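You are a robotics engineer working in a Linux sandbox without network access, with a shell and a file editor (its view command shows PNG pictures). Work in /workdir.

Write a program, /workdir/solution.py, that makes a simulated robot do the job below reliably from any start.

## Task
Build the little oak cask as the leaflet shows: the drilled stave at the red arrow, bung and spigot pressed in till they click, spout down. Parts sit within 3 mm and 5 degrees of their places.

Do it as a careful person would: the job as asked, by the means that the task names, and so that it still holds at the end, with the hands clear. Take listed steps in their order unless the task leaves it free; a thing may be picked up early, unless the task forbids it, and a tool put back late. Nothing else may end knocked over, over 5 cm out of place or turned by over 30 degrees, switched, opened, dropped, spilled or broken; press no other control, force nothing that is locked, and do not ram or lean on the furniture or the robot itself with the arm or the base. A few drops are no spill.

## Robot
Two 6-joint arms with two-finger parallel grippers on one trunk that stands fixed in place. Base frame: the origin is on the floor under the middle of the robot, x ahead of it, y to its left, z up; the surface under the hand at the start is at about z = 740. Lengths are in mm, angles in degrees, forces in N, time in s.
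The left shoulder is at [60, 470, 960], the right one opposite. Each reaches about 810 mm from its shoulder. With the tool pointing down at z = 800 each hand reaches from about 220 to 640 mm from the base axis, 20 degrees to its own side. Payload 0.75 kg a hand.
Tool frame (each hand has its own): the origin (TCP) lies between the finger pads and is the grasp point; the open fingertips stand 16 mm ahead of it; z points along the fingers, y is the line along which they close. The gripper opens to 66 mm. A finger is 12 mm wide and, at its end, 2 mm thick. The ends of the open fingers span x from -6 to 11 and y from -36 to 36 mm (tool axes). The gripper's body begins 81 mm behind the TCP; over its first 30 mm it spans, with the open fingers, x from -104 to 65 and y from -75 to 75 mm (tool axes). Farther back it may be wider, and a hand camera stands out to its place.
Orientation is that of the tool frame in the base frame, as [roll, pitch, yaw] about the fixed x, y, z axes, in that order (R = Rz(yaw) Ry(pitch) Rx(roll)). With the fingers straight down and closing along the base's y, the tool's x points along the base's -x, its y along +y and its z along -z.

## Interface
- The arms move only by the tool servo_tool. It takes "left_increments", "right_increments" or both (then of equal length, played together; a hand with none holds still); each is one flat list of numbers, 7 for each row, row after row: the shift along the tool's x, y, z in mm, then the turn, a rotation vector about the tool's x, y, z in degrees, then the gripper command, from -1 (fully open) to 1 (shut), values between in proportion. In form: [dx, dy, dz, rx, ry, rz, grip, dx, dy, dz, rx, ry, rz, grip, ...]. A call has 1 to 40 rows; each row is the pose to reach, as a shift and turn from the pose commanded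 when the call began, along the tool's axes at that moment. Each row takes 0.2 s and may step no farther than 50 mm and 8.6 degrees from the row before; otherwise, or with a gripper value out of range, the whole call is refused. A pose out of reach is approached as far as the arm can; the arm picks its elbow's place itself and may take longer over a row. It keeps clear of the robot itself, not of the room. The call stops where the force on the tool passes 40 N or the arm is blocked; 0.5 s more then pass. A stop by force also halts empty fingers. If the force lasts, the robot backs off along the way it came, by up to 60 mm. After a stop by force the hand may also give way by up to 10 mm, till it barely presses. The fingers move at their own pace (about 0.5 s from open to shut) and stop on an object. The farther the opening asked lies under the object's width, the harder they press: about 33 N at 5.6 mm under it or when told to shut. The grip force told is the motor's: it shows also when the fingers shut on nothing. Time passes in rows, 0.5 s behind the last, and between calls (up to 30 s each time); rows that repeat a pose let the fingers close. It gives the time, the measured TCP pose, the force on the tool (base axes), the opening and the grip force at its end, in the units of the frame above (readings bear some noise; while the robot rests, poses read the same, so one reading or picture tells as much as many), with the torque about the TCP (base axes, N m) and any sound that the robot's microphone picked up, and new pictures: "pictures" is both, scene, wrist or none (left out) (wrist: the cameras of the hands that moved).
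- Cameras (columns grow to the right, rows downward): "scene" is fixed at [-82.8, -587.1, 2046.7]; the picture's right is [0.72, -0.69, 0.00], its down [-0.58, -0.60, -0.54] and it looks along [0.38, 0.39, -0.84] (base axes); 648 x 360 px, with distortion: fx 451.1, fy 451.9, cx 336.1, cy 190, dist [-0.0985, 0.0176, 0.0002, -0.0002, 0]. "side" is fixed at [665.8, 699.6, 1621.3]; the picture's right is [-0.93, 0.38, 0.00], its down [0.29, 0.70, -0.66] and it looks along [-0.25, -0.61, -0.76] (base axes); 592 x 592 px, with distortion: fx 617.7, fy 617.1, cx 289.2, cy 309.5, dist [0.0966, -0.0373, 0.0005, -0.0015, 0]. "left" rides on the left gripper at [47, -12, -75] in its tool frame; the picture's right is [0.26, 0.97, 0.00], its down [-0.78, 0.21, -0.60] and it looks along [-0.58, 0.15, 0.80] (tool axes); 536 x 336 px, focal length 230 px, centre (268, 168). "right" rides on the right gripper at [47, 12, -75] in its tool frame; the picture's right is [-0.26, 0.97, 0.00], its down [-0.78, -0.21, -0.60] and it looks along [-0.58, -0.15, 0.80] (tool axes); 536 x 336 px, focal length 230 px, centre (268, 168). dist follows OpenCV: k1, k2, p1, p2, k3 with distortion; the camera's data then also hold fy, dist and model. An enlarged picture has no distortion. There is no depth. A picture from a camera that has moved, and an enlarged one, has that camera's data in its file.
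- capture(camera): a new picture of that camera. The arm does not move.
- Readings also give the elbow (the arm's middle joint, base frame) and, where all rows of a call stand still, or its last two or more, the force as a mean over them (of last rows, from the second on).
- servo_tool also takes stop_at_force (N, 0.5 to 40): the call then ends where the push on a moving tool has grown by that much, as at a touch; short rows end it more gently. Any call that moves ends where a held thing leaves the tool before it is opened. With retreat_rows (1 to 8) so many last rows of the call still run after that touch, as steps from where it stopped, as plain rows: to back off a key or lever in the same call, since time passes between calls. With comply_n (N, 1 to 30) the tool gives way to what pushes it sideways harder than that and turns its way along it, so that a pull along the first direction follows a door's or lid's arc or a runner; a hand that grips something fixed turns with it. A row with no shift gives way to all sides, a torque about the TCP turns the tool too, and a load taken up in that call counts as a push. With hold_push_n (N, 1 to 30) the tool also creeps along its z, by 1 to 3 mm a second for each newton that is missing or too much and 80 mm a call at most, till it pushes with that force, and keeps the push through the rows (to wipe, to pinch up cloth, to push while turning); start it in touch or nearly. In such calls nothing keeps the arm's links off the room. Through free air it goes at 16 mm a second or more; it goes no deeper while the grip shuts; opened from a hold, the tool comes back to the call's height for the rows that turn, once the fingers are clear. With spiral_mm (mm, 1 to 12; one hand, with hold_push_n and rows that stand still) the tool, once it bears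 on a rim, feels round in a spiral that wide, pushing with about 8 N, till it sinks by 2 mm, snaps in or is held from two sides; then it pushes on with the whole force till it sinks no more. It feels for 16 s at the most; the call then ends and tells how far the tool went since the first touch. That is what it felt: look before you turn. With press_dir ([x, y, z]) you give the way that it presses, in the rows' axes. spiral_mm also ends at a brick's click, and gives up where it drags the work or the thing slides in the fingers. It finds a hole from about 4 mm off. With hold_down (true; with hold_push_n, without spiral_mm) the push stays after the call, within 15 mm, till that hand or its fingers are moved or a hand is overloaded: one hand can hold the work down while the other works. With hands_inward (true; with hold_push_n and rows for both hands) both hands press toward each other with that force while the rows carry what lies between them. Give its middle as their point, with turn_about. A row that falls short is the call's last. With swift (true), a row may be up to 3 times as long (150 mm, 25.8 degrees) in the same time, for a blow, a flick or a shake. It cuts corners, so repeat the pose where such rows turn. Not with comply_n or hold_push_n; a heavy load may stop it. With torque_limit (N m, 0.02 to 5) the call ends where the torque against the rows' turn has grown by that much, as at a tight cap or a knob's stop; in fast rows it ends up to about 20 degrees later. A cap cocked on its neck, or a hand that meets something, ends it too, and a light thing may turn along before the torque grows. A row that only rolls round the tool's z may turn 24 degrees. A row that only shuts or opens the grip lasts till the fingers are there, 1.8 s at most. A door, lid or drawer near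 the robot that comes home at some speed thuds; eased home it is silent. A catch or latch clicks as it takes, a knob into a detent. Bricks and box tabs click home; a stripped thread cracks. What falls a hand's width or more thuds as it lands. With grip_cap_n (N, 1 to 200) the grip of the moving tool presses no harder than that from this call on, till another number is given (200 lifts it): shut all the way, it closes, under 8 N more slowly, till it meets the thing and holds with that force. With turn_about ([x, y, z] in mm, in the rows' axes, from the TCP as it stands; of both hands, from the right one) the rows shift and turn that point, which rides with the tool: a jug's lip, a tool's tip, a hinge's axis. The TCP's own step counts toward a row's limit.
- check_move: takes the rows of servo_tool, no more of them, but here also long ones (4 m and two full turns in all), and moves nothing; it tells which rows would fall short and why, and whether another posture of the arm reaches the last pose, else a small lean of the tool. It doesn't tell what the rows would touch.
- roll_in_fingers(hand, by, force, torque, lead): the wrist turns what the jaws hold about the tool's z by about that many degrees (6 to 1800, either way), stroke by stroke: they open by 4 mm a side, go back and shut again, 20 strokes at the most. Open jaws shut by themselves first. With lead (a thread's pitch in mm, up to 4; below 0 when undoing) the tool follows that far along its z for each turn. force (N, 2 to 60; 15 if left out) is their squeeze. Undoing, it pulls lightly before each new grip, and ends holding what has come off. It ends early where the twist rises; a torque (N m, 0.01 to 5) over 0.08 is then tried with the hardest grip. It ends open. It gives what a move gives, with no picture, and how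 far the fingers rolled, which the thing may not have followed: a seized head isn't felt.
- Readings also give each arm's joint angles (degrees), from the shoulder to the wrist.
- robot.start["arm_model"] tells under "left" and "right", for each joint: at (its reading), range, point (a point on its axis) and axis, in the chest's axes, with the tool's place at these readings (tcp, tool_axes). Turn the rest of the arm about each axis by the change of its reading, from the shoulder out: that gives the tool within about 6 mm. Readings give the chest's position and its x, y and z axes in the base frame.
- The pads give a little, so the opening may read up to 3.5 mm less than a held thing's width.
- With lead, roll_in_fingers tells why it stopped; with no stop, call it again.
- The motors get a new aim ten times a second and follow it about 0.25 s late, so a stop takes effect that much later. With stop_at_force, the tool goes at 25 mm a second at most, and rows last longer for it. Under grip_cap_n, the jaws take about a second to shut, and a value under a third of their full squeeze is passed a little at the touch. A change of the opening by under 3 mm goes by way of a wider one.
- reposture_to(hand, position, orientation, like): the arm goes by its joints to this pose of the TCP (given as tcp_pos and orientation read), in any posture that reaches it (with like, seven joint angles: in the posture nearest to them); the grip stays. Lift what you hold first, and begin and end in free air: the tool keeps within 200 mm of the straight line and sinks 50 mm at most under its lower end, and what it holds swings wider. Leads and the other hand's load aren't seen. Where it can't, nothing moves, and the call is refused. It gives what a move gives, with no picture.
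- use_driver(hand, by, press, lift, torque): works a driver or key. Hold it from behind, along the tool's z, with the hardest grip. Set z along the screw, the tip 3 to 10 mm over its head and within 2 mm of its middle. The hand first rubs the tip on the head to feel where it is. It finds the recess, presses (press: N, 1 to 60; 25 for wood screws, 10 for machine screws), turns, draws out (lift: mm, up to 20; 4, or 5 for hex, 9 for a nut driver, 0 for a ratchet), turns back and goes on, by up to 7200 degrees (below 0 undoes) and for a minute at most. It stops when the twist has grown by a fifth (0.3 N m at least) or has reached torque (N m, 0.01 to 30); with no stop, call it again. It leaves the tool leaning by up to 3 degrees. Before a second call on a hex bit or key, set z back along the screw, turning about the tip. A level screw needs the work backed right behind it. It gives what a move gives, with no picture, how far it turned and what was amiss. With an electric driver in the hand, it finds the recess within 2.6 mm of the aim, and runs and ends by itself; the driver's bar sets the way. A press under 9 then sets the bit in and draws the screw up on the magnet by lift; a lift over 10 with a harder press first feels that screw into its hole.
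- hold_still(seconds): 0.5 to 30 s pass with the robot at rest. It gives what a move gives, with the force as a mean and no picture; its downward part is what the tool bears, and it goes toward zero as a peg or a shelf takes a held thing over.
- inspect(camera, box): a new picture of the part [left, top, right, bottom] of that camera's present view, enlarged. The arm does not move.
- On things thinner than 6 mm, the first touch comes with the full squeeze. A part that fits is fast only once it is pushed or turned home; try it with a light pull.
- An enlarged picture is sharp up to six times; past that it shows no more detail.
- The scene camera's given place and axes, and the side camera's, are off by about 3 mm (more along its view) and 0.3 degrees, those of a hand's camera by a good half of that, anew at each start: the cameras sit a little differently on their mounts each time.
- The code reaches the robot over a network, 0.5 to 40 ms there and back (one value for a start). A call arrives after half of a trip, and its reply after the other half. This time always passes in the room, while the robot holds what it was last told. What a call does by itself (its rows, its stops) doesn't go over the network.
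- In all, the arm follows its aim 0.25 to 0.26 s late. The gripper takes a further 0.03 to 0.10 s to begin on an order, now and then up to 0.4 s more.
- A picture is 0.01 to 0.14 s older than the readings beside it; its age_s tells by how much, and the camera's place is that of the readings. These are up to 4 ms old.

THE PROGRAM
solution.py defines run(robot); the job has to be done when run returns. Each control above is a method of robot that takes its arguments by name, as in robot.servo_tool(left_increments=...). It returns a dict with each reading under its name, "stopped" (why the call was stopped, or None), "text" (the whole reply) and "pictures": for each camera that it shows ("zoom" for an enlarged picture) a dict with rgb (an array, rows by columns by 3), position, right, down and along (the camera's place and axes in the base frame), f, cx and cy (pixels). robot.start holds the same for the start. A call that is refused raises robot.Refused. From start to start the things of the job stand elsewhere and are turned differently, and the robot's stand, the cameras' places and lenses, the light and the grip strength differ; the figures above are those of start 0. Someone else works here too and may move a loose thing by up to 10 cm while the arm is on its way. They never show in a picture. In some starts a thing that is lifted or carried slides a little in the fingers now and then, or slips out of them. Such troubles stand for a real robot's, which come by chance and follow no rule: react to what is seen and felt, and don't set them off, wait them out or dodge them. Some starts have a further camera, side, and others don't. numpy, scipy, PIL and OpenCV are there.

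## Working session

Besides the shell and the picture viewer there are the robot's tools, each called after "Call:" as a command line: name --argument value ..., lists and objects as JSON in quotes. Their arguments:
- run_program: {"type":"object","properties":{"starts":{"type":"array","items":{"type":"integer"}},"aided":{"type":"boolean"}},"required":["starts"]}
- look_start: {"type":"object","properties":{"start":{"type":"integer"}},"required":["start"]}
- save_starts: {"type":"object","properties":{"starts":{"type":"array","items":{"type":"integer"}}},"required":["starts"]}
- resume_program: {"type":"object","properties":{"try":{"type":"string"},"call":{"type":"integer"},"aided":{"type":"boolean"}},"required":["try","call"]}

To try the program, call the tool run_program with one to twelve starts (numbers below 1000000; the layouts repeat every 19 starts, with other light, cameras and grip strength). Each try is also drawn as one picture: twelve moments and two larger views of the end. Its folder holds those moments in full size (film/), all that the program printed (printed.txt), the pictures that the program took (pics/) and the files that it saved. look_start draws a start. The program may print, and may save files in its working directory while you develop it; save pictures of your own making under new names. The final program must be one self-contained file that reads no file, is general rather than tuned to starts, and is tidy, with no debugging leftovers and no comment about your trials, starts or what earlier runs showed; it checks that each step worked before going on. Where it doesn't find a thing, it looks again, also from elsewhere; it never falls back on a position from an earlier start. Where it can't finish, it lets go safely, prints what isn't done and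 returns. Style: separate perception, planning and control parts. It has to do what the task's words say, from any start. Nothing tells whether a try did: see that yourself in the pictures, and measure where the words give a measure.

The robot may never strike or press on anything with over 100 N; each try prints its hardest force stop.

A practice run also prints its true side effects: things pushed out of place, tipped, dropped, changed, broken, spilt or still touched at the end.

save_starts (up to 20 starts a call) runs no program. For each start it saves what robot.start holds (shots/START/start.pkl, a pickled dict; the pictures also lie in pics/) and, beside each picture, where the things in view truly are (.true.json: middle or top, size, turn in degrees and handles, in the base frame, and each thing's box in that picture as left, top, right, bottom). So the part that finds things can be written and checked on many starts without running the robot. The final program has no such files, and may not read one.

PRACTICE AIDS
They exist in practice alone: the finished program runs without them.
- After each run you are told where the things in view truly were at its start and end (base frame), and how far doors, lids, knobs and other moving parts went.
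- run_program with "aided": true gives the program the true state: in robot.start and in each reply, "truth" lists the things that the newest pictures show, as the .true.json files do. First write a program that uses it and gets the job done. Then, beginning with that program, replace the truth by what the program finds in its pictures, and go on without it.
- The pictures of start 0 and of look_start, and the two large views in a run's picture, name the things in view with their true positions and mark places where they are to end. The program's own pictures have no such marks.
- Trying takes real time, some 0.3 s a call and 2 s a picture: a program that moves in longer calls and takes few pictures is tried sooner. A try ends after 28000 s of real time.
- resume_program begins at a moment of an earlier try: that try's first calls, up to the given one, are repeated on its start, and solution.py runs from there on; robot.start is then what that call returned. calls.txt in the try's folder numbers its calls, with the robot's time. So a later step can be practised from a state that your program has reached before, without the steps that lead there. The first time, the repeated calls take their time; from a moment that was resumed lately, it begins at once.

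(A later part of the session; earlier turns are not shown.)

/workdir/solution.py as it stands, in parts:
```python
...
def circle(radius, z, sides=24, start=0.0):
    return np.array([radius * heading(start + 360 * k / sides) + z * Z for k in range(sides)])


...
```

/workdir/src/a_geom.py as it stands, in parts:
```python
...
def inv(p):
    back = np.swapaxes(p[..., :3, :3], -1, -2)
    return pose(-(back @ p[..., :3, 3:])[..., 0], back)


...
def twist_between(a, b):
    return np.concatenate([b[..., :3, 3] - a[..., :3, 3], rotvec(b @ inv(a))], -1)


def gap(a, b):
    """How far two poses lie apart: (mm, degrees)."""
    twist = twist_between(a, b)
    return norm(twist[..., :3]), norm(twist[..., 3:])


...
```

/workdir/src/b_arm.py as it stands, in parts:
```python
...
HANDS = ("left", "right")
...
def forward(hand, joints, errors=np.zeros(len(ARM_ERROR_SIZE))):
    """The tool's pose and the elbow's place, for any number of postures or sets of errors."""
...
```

```bash
cd /workdir; ls -l --time-style=full-iso runs/009_start*/log.pkl runs/009_start*/solution.py runs/009_start*/film.png | awk '{print $7,$9}'; cat > tmp/an.py <<'E'
import pickle,numpy as np,cv2
np.set_printoptions(precision=2,suppress=True,linewidth=170)
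W,H=300,220
rows=[]
for s in [0,1,2]:
  L=pickle.load(open(f'runs/009_start{s}/log.pkl','rb'))
  for h in['left','right']:
    c=np.array([l['paths'][h][-1] for l in L]);q=np.array([l['q'][h] for l in L]);n=np.array([len(l['paths'][h]) for l in L])
    J=np.array([np.delete(l['J'][h],2) for l in L])*([-1,1,1,-1,1,-1] if h=='left' else 1)
    print(s,h,'J-q',(J-q).mean(0),(J-q).std(0))
    row=[]
    for j in range(6):
        im=np.full((H,W,3),255,np.uint8);x=c[1:,j]-q[:-1,j];y=q[1:,j]-c[1:,j]
        for v in(-1,-.5,0,.5,1):cv2.line(im,(0,int(H/2-v*80)),(W,int(H/2-v*80)),(210,210,210))
        for v in range(-3,4):cv2.line(im,(int(W/2+v*45),0),(int(W/2+v*45),H),(210,210,210))
        for a,b,k in zip(x,y,n[1:]):cv2.circle(im,(int(W/2+np.clip(a,-3.2,3.2)*45),int(H/2-b*80)),2,(0,0,255) if k<=1 else (0,150,0) if k==2 else (255,0,0),-1)
        row.append(im)
    rows.append(np.hstack(row))
cv2.imwrite('tmp/m.png',np.vstack(rows))
E
python3 tmp/an.py
```

```text
00:00:00.000000000 runs/009_start0/film.png
16:28:35.438200222 runs/009_start0/log.pkl
16:24:54.121224891 runs/009_start0/solution.py
00:00:00.000000000 runs/009_start1/film.png
16:28:06.062199210 runs/009_start1/log.pkl
16:24:11.995969839 runs/009_start1/solution.py
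00:00:00.000000000 runs/009_start2/film.png
16:28:37.854200305 runs/009_start2/log.pkl
16:24:51.673486924 runs/009_start2/solution.py
00:00:00.000000000 runs/009_start3/film.png
16:28:05.658199196 runs/009_start3/log.pkl
16:24:12.138701546 runs/009_start3/solution.py
00:00:00.000000000 runs/009_start4/film.png
16:28:08.370199289 runs/009_start4/log.pkl
16:24:12.311649377 runs/009_start4/solution.py
00:00:00.000000000 runs/009_start5/film.png
16:28:04.486199155 runs/009_start5/log.pkl
16:24:10.534950745 runs/009_start5/solution.py
0 left J-q [ 0.    0.01 -0.02  0.05  0.03 -0.  ] [0.04 0.04 0.06 0.07 0.06 0.07]
0 right J-q [-0.01  0.02 -0.03  0.04  0.05 -0.09] [0.04 0.04 0.05 0.09 0.06 0.1 ]
1 left J-q [-0.01  0.01 -0.02  0.07  0.04 -0.01] [0.04 0.04 0.05 0.07 0.06 0.07]
1 right J-q [-0.01  0.02 -0.02  0.07  0.05 -0.12] [0.03 0.04 0.05 0.1  0.06 0.11]
2 left J-q [-0.01  0.01 -0.02  0.06  0.04 -0.01] [0.04 0.04 0.05 0.07 0.06 0.08]
2 right J-q [-0.    0.02 -0.03  0.05  0.06 -0.1 ] [0.04 0.04 0.05 0.09 0.06 0.1 ]
```

View /workdir/tmp/m.png

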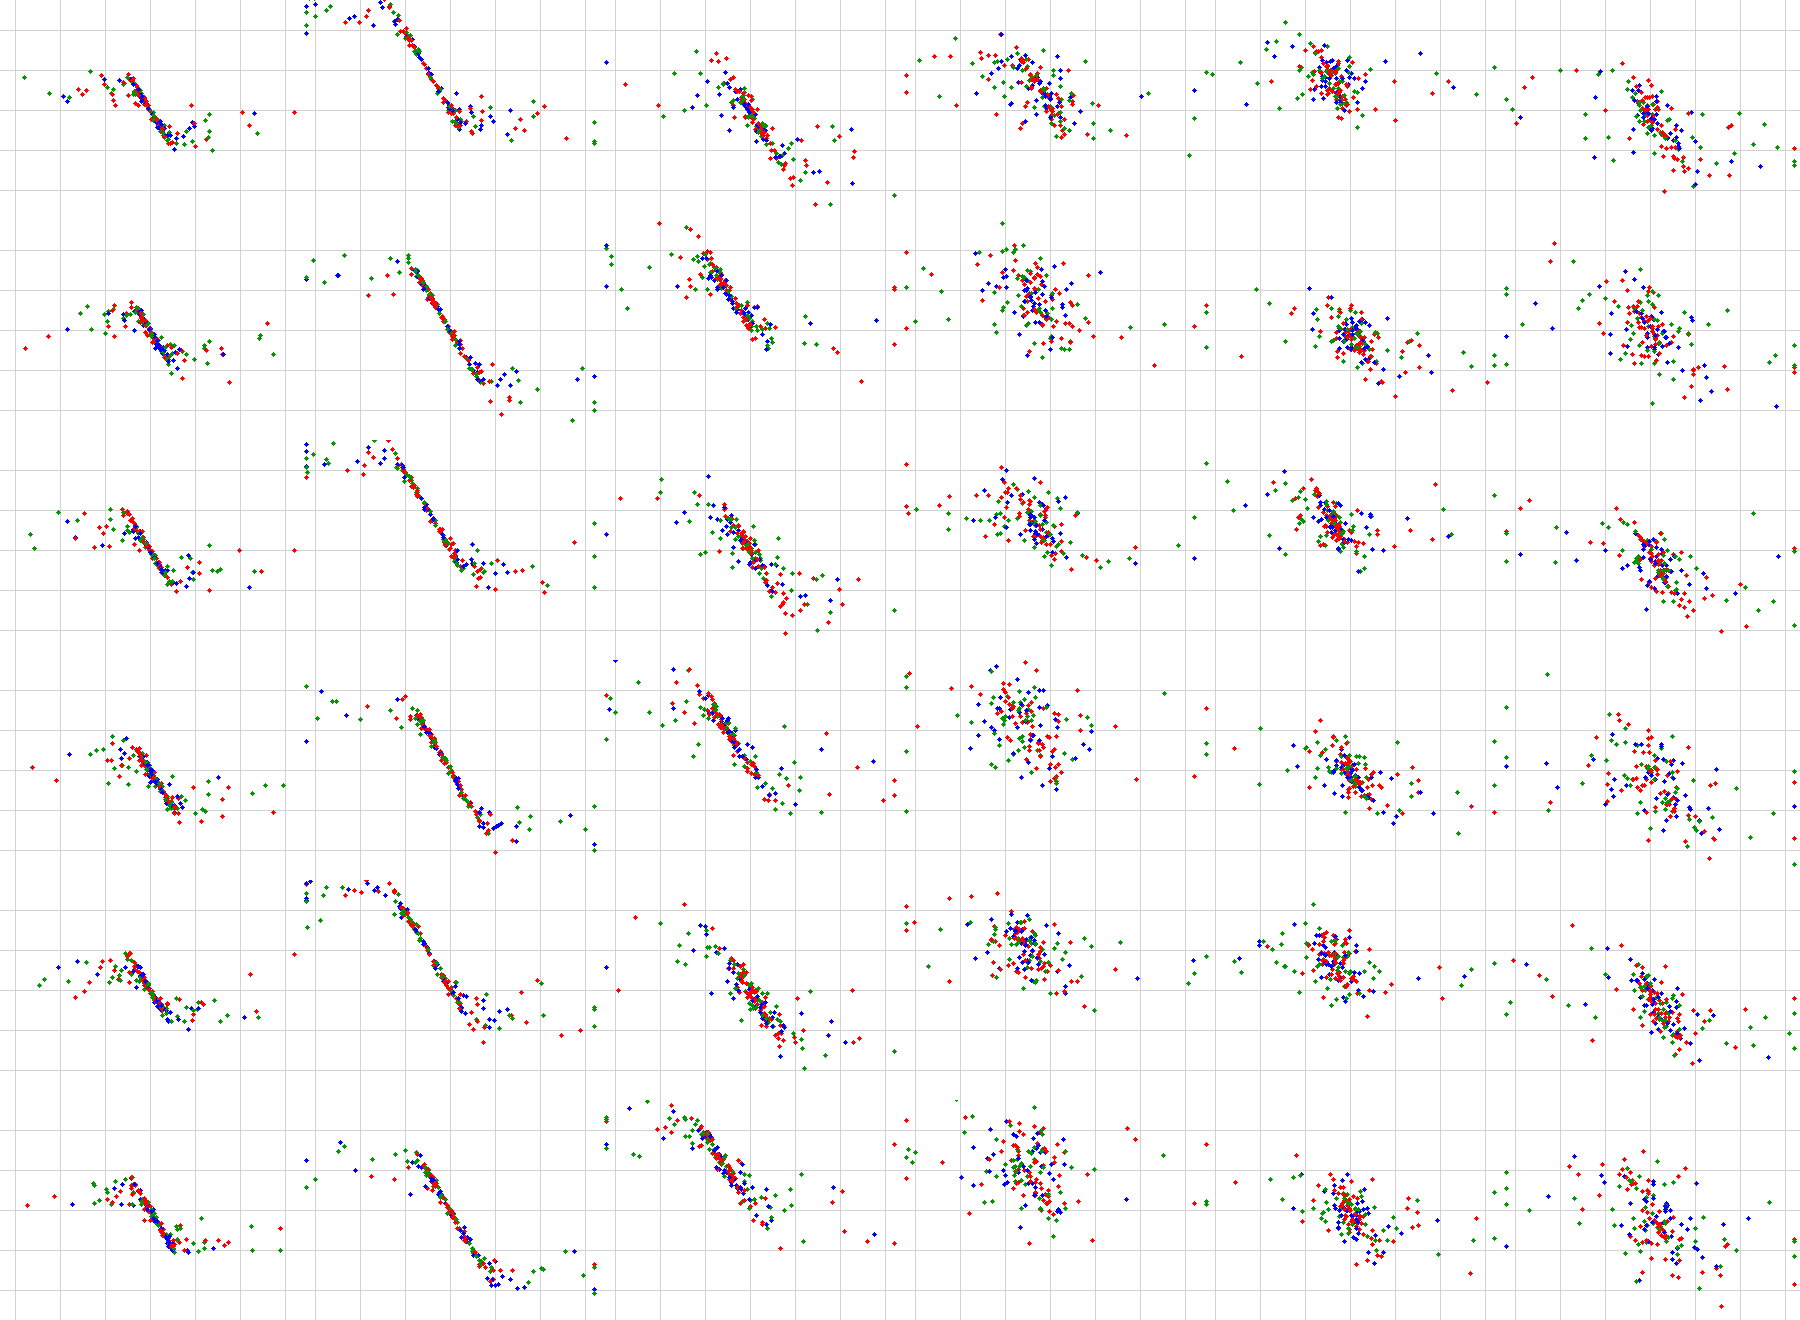

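```bash
cd /workdir; cat > tmp/an2.py <<'E'
exec(open('src/a_geom.py').read()+open('src/b_arm.py').read())
import pickle
from scipy.optimize import least_squares
np.set_printoptions(precision=2,suppress=True,linewidth=170)
RES={}
for s in [0,1,2,3]:
  L=pickle.load(open(f'runs/009_start{s}/log.pkl','rb'))
  for h in['left','right']:
    c=np.array([l['paths'][h][-1] for l in L]);q=np.array([l['q'][h] for l in L])
    res=[];par=[]
    for j in range(6):
        f=lambda p:np.clip(q[:-1,j],c[1:,j]+p[0]-p[1],c[1:,j]+p[0]+p[1])-q[1:,j]
        r=least_squares(f,[0,.3]);res.append(r.fun);par.append(r.x)
    res=np.array(res).T;RES[s,h]=res
    same=np.abs(np.diff(c,axis=0)).max(1)<1e-9
    print(s,h,'bias',np.array(par)[:,0],'band',np.array(par)[:,1],'res',res.std(0),'still',np.diff(q,axis=0)[same].std(0))
    if s==0:
        print(np.corrcoef(res.T))
        print(np.c_[np.diff(c,axis=0),np.diff(q,axis=0)][20:44])
print([np.corrcoef(RES[0,'right'][:,j],RES[1,'right'][:,j])[0,1].round(2) for j in range(6)])
E
python3 tmp/an2.py
```

```text
0 left bias [-0.    0.56 -0.19  0.24  0.38 -0.22] band [0.28 0.7  0.46 0.21 0.12 0.28] res [0.09 0.11 0.18 0.24 0.21 0.24] still [0.02 0.03 0.08 0.11 0.07 0.07]
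[[ 1.    0.04 -0.07 -0.47  0.16  0.5 ]
 [ 0.04  1.   -0.47  0.09  0.31 -0.13]
 [-0.07 -0.47  1.   -0.21 -0.52  0.25]
 [-0.47  0.09 -0.21  1.    0.18 -0.71]
 [ 0.16  0.31 -0.52  0.18  1.   -0.21]
 [ 0.5  -0.13  0.25 -0.71 -0.21  1.  ]]
[[ 0.07 -0.73  0.31 -0.28  0.    0.04 -0.    0.05 -0.24 -0.81 -0.24  0.45]
 [-0.1   0.17 -0.14 -0.02  0.1  -0.3  -0.06 -0.   -0.04  0.18 -0.07 -0.19]
 [ 0.34 -2.29 -0.17  0.04 -0.1   0.03 -0.04 -1.68  0.07  0.1   0.02  0.01]
 [ 0.    0.    0.    0.    0.    0.    0.01  0.   -0.1   0.06  0.08 -0.08]
 [-1.22 -2.37  2.15 -0.1   0.    1.57 -0.69 -2.48  1.71 -0.41 -0.01  1.61]
 [-1.18 -0.79 -0.56 -0.75  2.5   0.36 -1.3  -0.91  0.21 -0.29  2.55  0.32]
 [-0.17  0.   -0.19  0.    0.06 -0.12  0.03 -0.11  0.04 -0.51 -0.14  0.13]
 [-0.08  0.   -0.02  0.   -0.01 -0.25 -0.3  -0.03 -0.04  0.12 -0.14 -0.17]
 [-1.61  0.   -1.3   2.35  2.84  0.04 -1.63  0.01 -1.23  2.39  3.01 -0.26]
 [ 0.03  0.    0.09 -0.2  -0.07  0.03  0.02  0.05 -0.32 -0.02  0.35  0.05]
 [ 0.24  0.22  0.35 -0.13  0.33 -0.42 -0.04 -0.06  0.08  0.12 -0.26 -0.36]
 [ 2.08  2.31 -0.52  1.14  1.86  5.31  2.02  1.46 -0.07  0.58  2.05  4.97]
 [-0.07  0.11  0.02  0.23 -0.    0.15 -0.02 -0.02  0.04  0.21 -0.09  0.21]
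 [ 0.08 -0.02 -0.02 -0.03 -0.25  0.03  0.08  0.23 -0.14 -0.06  0.25  0.15]
 [ 0.    0.    0.    0.    0.    0.    0.01  0.02 -0.04  0.01  0.03 -0.01]
 [-0.17  0.11  0.14  0.06  0.18 -0.15  0.02  0.06 -0.05 -0.09 -0.27  0.27]
 [-0.2   0.47  0.05 -0.06  0.02 -0.08  0.01  0.21 -0.07  0.08  0.23  0.03]
 [ 0.16 -0.1   0.26  0.03 -0.03 -0.1  -0.03 -0.02  0.07  0.06 -0.11 -0.11]
 [ 0.96  1.13  0.36 -0.43  0.05  0.6   0.64  1.34  0.23 -0.21  0.28  0.45]
 [ 0.02  0.36  0.01  0.2   0.27  0.    0.02  0.22  0.05  0.13  0.03 -0.1 ]
 [ 0.1   0.56 -0.82 -0.01 -1.52  0.    0.02  0.52 -0.09  0.15 -1.   -0.21]
 [ 0.7   0.51  2.55 -0.09  1.    0.    0.56  0.57  1.81 -0.01  0.17 -0.21]
 [-0.66  1.82 -2.55  0.58  0.07 -3.43  0.04  1.91 -1.98  0.34  0.66 -3.14]
 [ 1.    0.52  0.   -1.53  0.7  -3.23  0.32  0.35 -0.24 -1.14  0.33 -3.05]]
0 right bias [-0.07  0.01  0.41  0.37 -0.15 -0.06] band [0.23 0.72 0.41 0.2  0.18 0.26] res [0.1  0.1  0.18 0.31 0.2  0.31] still [0.03 0.03 0.05 0.18 0.06 0.17]
[[ 1.   -0.08 -0.01 -0.39  0.1   0.5 ]
 [-0.08  1.   -0.34  0.06  0.24 -0.1 ]
 [-0.01 -0.34  1.   -0.18 -0.6   0.25]
 [-0.39  0.06 -0.18  1.    0.15 -0.79]
 [ 0.1   0.24 -0.6   0.15  1.   -0.16]
 [ 0.5  -0.1   0.25 -0.79 -0.16  1.  ]]
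[[-0.05  0.11 -0.64  0.72  0.   -0.62 -0.09 -0.03 -0.    0.9   0.1  -1.18]
 [ 0.19 -0.11 -0.35  0.03  0.18 -0.09 -0.03 -0.   -0.4   0.1   0.16 -0.08]
 [-0.04  1.17 -0.91 -0.63  0.33 -2.46  0.02  0.02 -1.07 -1.    0.43 -2.15]
 [ 0.    0.    0.    0.    0.    0.    0.01 -0.03  0.08 -0.14 -0.13  0.12]
 [ 1.5  -1.17 -0.7   1.21 -0.51  1.1   1.36 -0.01 -0.78  1.54 -0.08  0.4 ]
 [ 1.37  0.44  0.66 -1.96  1.67  4.28  1.3  -0.03  0.   -1.95  1.11  4.36]
 [ 0.4   0.    0.13  0.38 -0.12  0.    0.45 -0.05  0.28 -0.1  -0.05  0.32]
 [ 0.15 -0.02 -0.1  -0.14 -0.06 -0.03  0.03  0.02 -0.03  0.17 -0.09 -0.  ]
 [ 0.83 -0.42  1.59 -0.08  1.21  0.03  0.97 -0.05  1.3  -0.42  1.18  0.28]
 [ 0.06  0.01 -0.12 -0.08  0.13 -0.   -0.01  0.02 -0.06  0.13  0.11 -0.1 ]
 [ 0.16 -0.01  0.27  0.4  -0.29 -0.02  0.28 -0.02  0.47 -0.1  -0.26  0.32]
 [-2.94  0.    3.33 -3.39 -2.54  0.02 -2.99 -0.12  3.76 -2.32 -2.74 -0.76]
 [-0.09  0.   -0.01  0.17  0.09 -0.11 -0.01 -0.06  0.1  -0.57  0.05  0.29]
 [ 0.02  0.    0.09 -0.21 -0.08 -0.07 -0.    0.01 -0.08  0.17  0.15 -0.15]
 [ 0.    0.    0.    0.    0.    0.    0.05 -0.02  0.05 -0.33 -0.05  0.38]
 [-0.24  0.15 -0.18 -0.05 -0.    0.16 -0.02  0.01 -0.05  0.51 -0.   -0.46]
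 [ 0.17  0.16 -0.14  0.4   0.    0.03  0.03 -0.03  0.    0.16  0.17  0.16]
 [ 0.06  0.01 -0.17 -0.17  0.   -0.1  -0.03  0.02 -0.44  0.24  0.26 -0.18]
 [ 1.49  1.19 -0.28  0.04  0.   -0.78  1.33  0.65 -0.17 -0.43 -0.22 -0.72]
 [ 0.17  0.14 -0.06  0.04  0.   -0.03  0.25  0.18 -0.01 -0.28 -0.07  0.1 ]
 [ 0.44  0.21  0.29  0.59 -0.   -0.24  0.42  0.11 -0.03  0.88 -0.01 -0.03]
 [-0.09 -1.07 -1.18  0.16  1.11  0.27  0.05  0.01 -0.63  0.3   0.9   0.04]
 [ 2.51 -0.79 -2.69 -3.    2.78 -2.22  2.69 -0.81 -2.01 -3.63  2.38 -1.05]
 [-1.46  0.    2.02  0.63  1.86 -2.67 -1.32 -0.02  0.45  0.92  2.23 -3.3 ]]
1 left bias [-0.    0.45 -0.06  0.36  0.35 -0.17] band [0.28 0.68 0.47 0.17 0.16 0.25] res [0.1  0.1  0.19 0.23 0.21 0.25] still [0.02 0.04 0.05 0.15 0.06 0.1 ]
1 right bias [-0.12  0.    0.34  0.55 -0.06 -0.19] band [0.27 0.73 0.51 0.16 0.2  0.22] res [0.1  0.09 0.19 0.35 0.21 0.34] still [0.02 0.03 0.07 0.12 0.09 0.11]
2 left bias [-0.    0.46  0.02  0.48  0.33 -0.2 ] band [0.23 0.76 0.53 0.16 0.11 0.27] res [0.1  0.12 0.18 0.24 0.22 0.22] still [0.03 0.02 0.05 0.09 0.1  0.07]
2 right bias [-0.09 -0.11  0.51  0.53 -0.04 -0.15] band [0.31 0.69 0.51 0.09 0.16 0.21] res [0.08 0.09 0.17 0.34 0.23 0.35] still [0.03 0.06 0.11 0.14 0.09 0.1 ]
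3 left bias [ 0.06  0.52 -0.13  0.06  0.41  0.01] band [0.27 0.74 0.53 0.15 0.12 0.28] res [0.06 0.08 0.16 0.22 0.2  0.26] still [0.02 0.03 0.05 0.11 0.05 0.08]
3 right bias [-0.04  0.14  0.35  0.26  0.07  0.06] band [0.2  0.7  0.43 0.17 0.15 0.2 ] res [0.07 0.06 0.14 0.34 0.19 0.32] still [0.02 0.03 0.12 0.12 0.11 0.13]
[np.float64(0.16), np.float64(0.01), np.float64(0.04), np.float64(-0.01), np.float64(0.18), np.float64(-0.09)]
```

```bash
cd /workdir; cat >> tmp/an2.py <<'E'
print('----')
D=[];S=[];N=[]
for (s,h),res in RES.items():
    L=pickle.load(open(f'runs/009_start{s}/log.pkl','rb'))
    c=np.array([l['paths'][h][-1] for l in L]);q=np.array([l['q'][h] for l in L]);n=np.array([len(l['paths'][h]) for l in L])[1:]
    tw=twist_between(forward(h,q[1:])[0],forward(h,q[1:]+res)[0]);T=forward(h,c)[0];st=gap(T[:-1],T[1:])[0]
    D.append(tw);S.append(st);N.append(n)
    print(s,h,tw.std(0),'autocorr',[np.corrcoef(tw[1:,j],tw[:-1,j])[0,1].round(2) for j in range(6)])
    if s==0:print(np.corrcoef(tw.T))
D=np.vstack(D);S=np.concatenate(S);N=np.concatenate(N)
for a,b in[(-1,1e-6),(1e-6,1),(1,2),(2,4),(4,8),(8,16),(16,99)]:
    k=(S>a)&(S<=b);print(a,b,k.sum(),D[k].std(0))
for n in(1,2,4):print(n,D[(N==n)&(S>1e-6)].std(0))
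E
python3 tmp/an2.py | sed -n '/----/,$p'; head -5 runs/009_start0/calls.txt | cut -c1-400
```

```text
----
0 left [0.71 0.65 1.16 0.18 0.2  0.14] autocorr [np.float64(0.17), np.float64(0.19), np.float64(0.12), np.float64(0.11), np.float64(0.0), np.float64(0.04)]
[[ 1.    0.27  0.35 -0.25 -0.53  0.38]
 [ 0.27  1.   -0.15  0.29  0.02  0.17]
 [ 0.35 -0.15  1.   -0.54 -0.59  0.07]
 [-0.25  0.29 -0.54  1.    0.18 -0.27]
 [-0.53  0.02 -0.59  0.18  1.   -0.  ]
 [ 0.38  0.17  0.07 -0.27 -0.    1.  ]]
0 right [0.68 0.77 1.27 0.19 0.19 0.14] autocorr [np.float64(0.29), np.float64(0.08), np.float64(0.18), np.float64(0.06), np.float64(-0.04), np.float64(-0.0)]
[[ 1.   -0.4   0.23 -0.11 -0.4  -0.19]
 [-0.4   1.    0.27  0.44 -0.11  0.41]
 [ 0.23  0.27  1.    0.42 -0.62  0.07]
 [-0.11  0.44  0.42  1.   -0.06 -0.09]
 [-0.4  -0.11 -0.62 -0.06  1.   -0.2 ]
 [-0.19  0.41  0.07 -0.09 -0.2   1.  ]]
1 left [0.68 0.82 1.06 0.16 0.19 0.15] autocorr [np.float64(0.12), np.float64(0.24), np.float64(0.05), np.float64(-0.01), np.float64(0.05), np.float64(-0.09)]
1 right [0.67 0.79 1.15 0.17 0.19 0.15] autocorr [np.float64(0.12), np.float64(0.19), np.float64(-0.02), np.float64(-0.17), np.float64(0.05), np.float64(0.02)]
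2 left [0.81 0.76 1.13 0.17 0.19 0.14] autocorr [np.float64(0.14), np.float64(0.11), np.float64(0.17), np.float64(0.1), np.float64(0.12), np.float64(0.0)]
2 right [0.62 0.72 1.17 0.2  0.2  0.16] autocorr [np.float64(0.08), np.float64(0.08), np.float64(0.12), np.float64(0.03), np.float64(0.08), np.float64(-0.06)]
3 left [0.55 0.53 0.82 0.15 0.18 0.15] autocorr [np.float64(0.03), np.float64(0.07), np.float64(0.11), np.float64(-0.05), np.float64(0.02), np.float64(0.02)]
3 right [0.57 0.54 0.88 0.17 0.19 0.15] autocorr [np.float64(0.04), np.float64(-0.1), np.float64(0.05), np.float64(-0.06), np.float64(0.1), np.float64(-0.02)]
-1 1e-06 120 [0.44 0.41 0.71 0.12 0.13 0.11]
1e-06 1 52 [0.47 0.66 0.77 0.15 0.15 0.12]
1 2 160 [0.51 0.52 0.78 0.16 0.17 0.14]
2 4 228 [0.61 0.56 0.87 0.16 0.21 0.15]
4 8 252 [0.62 0.6  1.   0.18 0.19 0.16]
8 16 200 [0.63 0.77 1.2  0.2  0.2  0.15]
16 99 308 [0.89 0.97 1.47 0.19 0.2  0.15]
1 [0.78 0.79 1.03 0.17 0.2  0.16]
2 [0.67 0.72 1.25 0.18 0.19 0.14]
4 [0.56 0.65 1.06 0.19 0.2  0.15]
1 3.1 s servo_tool
2 4.1 s servo_tool
3 4.8 s servo_tool
4 6.1 s servo_tool
5 7.0 s servo_tool
```

```bash
cd /workdir; cat > tmp/an3.py <<'E'
exec(open('src/a_geom.py').read()+open('src/b_arm.py').read())
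import pickle
np.set_printoptions(precision=2,suppress=True,linewidth=170)
for s in [0,1,3]:
  L=pickle.load(open(f'runs/009_start{s}/log.pkl','rb'))
  for h in HANDS:
    A=[];F=[]
    for l in L:
        q=l['q'][h];e=np.radians(l['paths'][h][-1]-q)
        J=twist_between(forward(h,q)[0],forward(h,q+0.01*np.eye(6))[0]).T/0.01;J[:3]*=180/np.pi/1000
        M=np.linalg.inv(J.T)[:3];A.append(np.c_[-M*e,np.eye(3)]);F.append(l['F'][h])
    A=np.vstack(A);F=np.concatenate(F);k=np.linalg.lstsq(A,F,rcond=None)[0];print(s,h,k,(F-A@k).std(),F.reshape(-1,3).std(0))
E
python3 tmp/an3.py
```

```text
0 left [ 31.17  83.99  73.5  -41.63 -98.74   4.83  -1.41   1.36   1.58] 1.531725381893467 [4.33 2.49 1.54]
0 right [ 34.57  80.82  64.94 -11.44 -73.26  -5.37   2.25   1.74   0.56] 1.435061153553163 [2.95 2.84 1.63]
1 left [ 31.04  90.27  64.75 -25.9  -81.12   3.3   -1.15   1.1    1.42] 1.468651672531941 [4.2  2.44 1.57]
1 right [ 34.68  81.94  58.46 -21.6  -65.99   5.88   2.12   1.39   0.68] 1.393867837108715 [3.12 2.87 1.52]
3 left [  35.3    85.59   77.87  -33.11 -106.49    1.16   -1.45    1.68    1.57] 1.2701577301470384 [4.23 2.52 1.7 ]
3 right [ 28.44  82.88  86.85 -16.01 -65.47   8.46   2.22   1.72   1.38] 1.1693393833480519 [3.34 3.19 1.66]
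```

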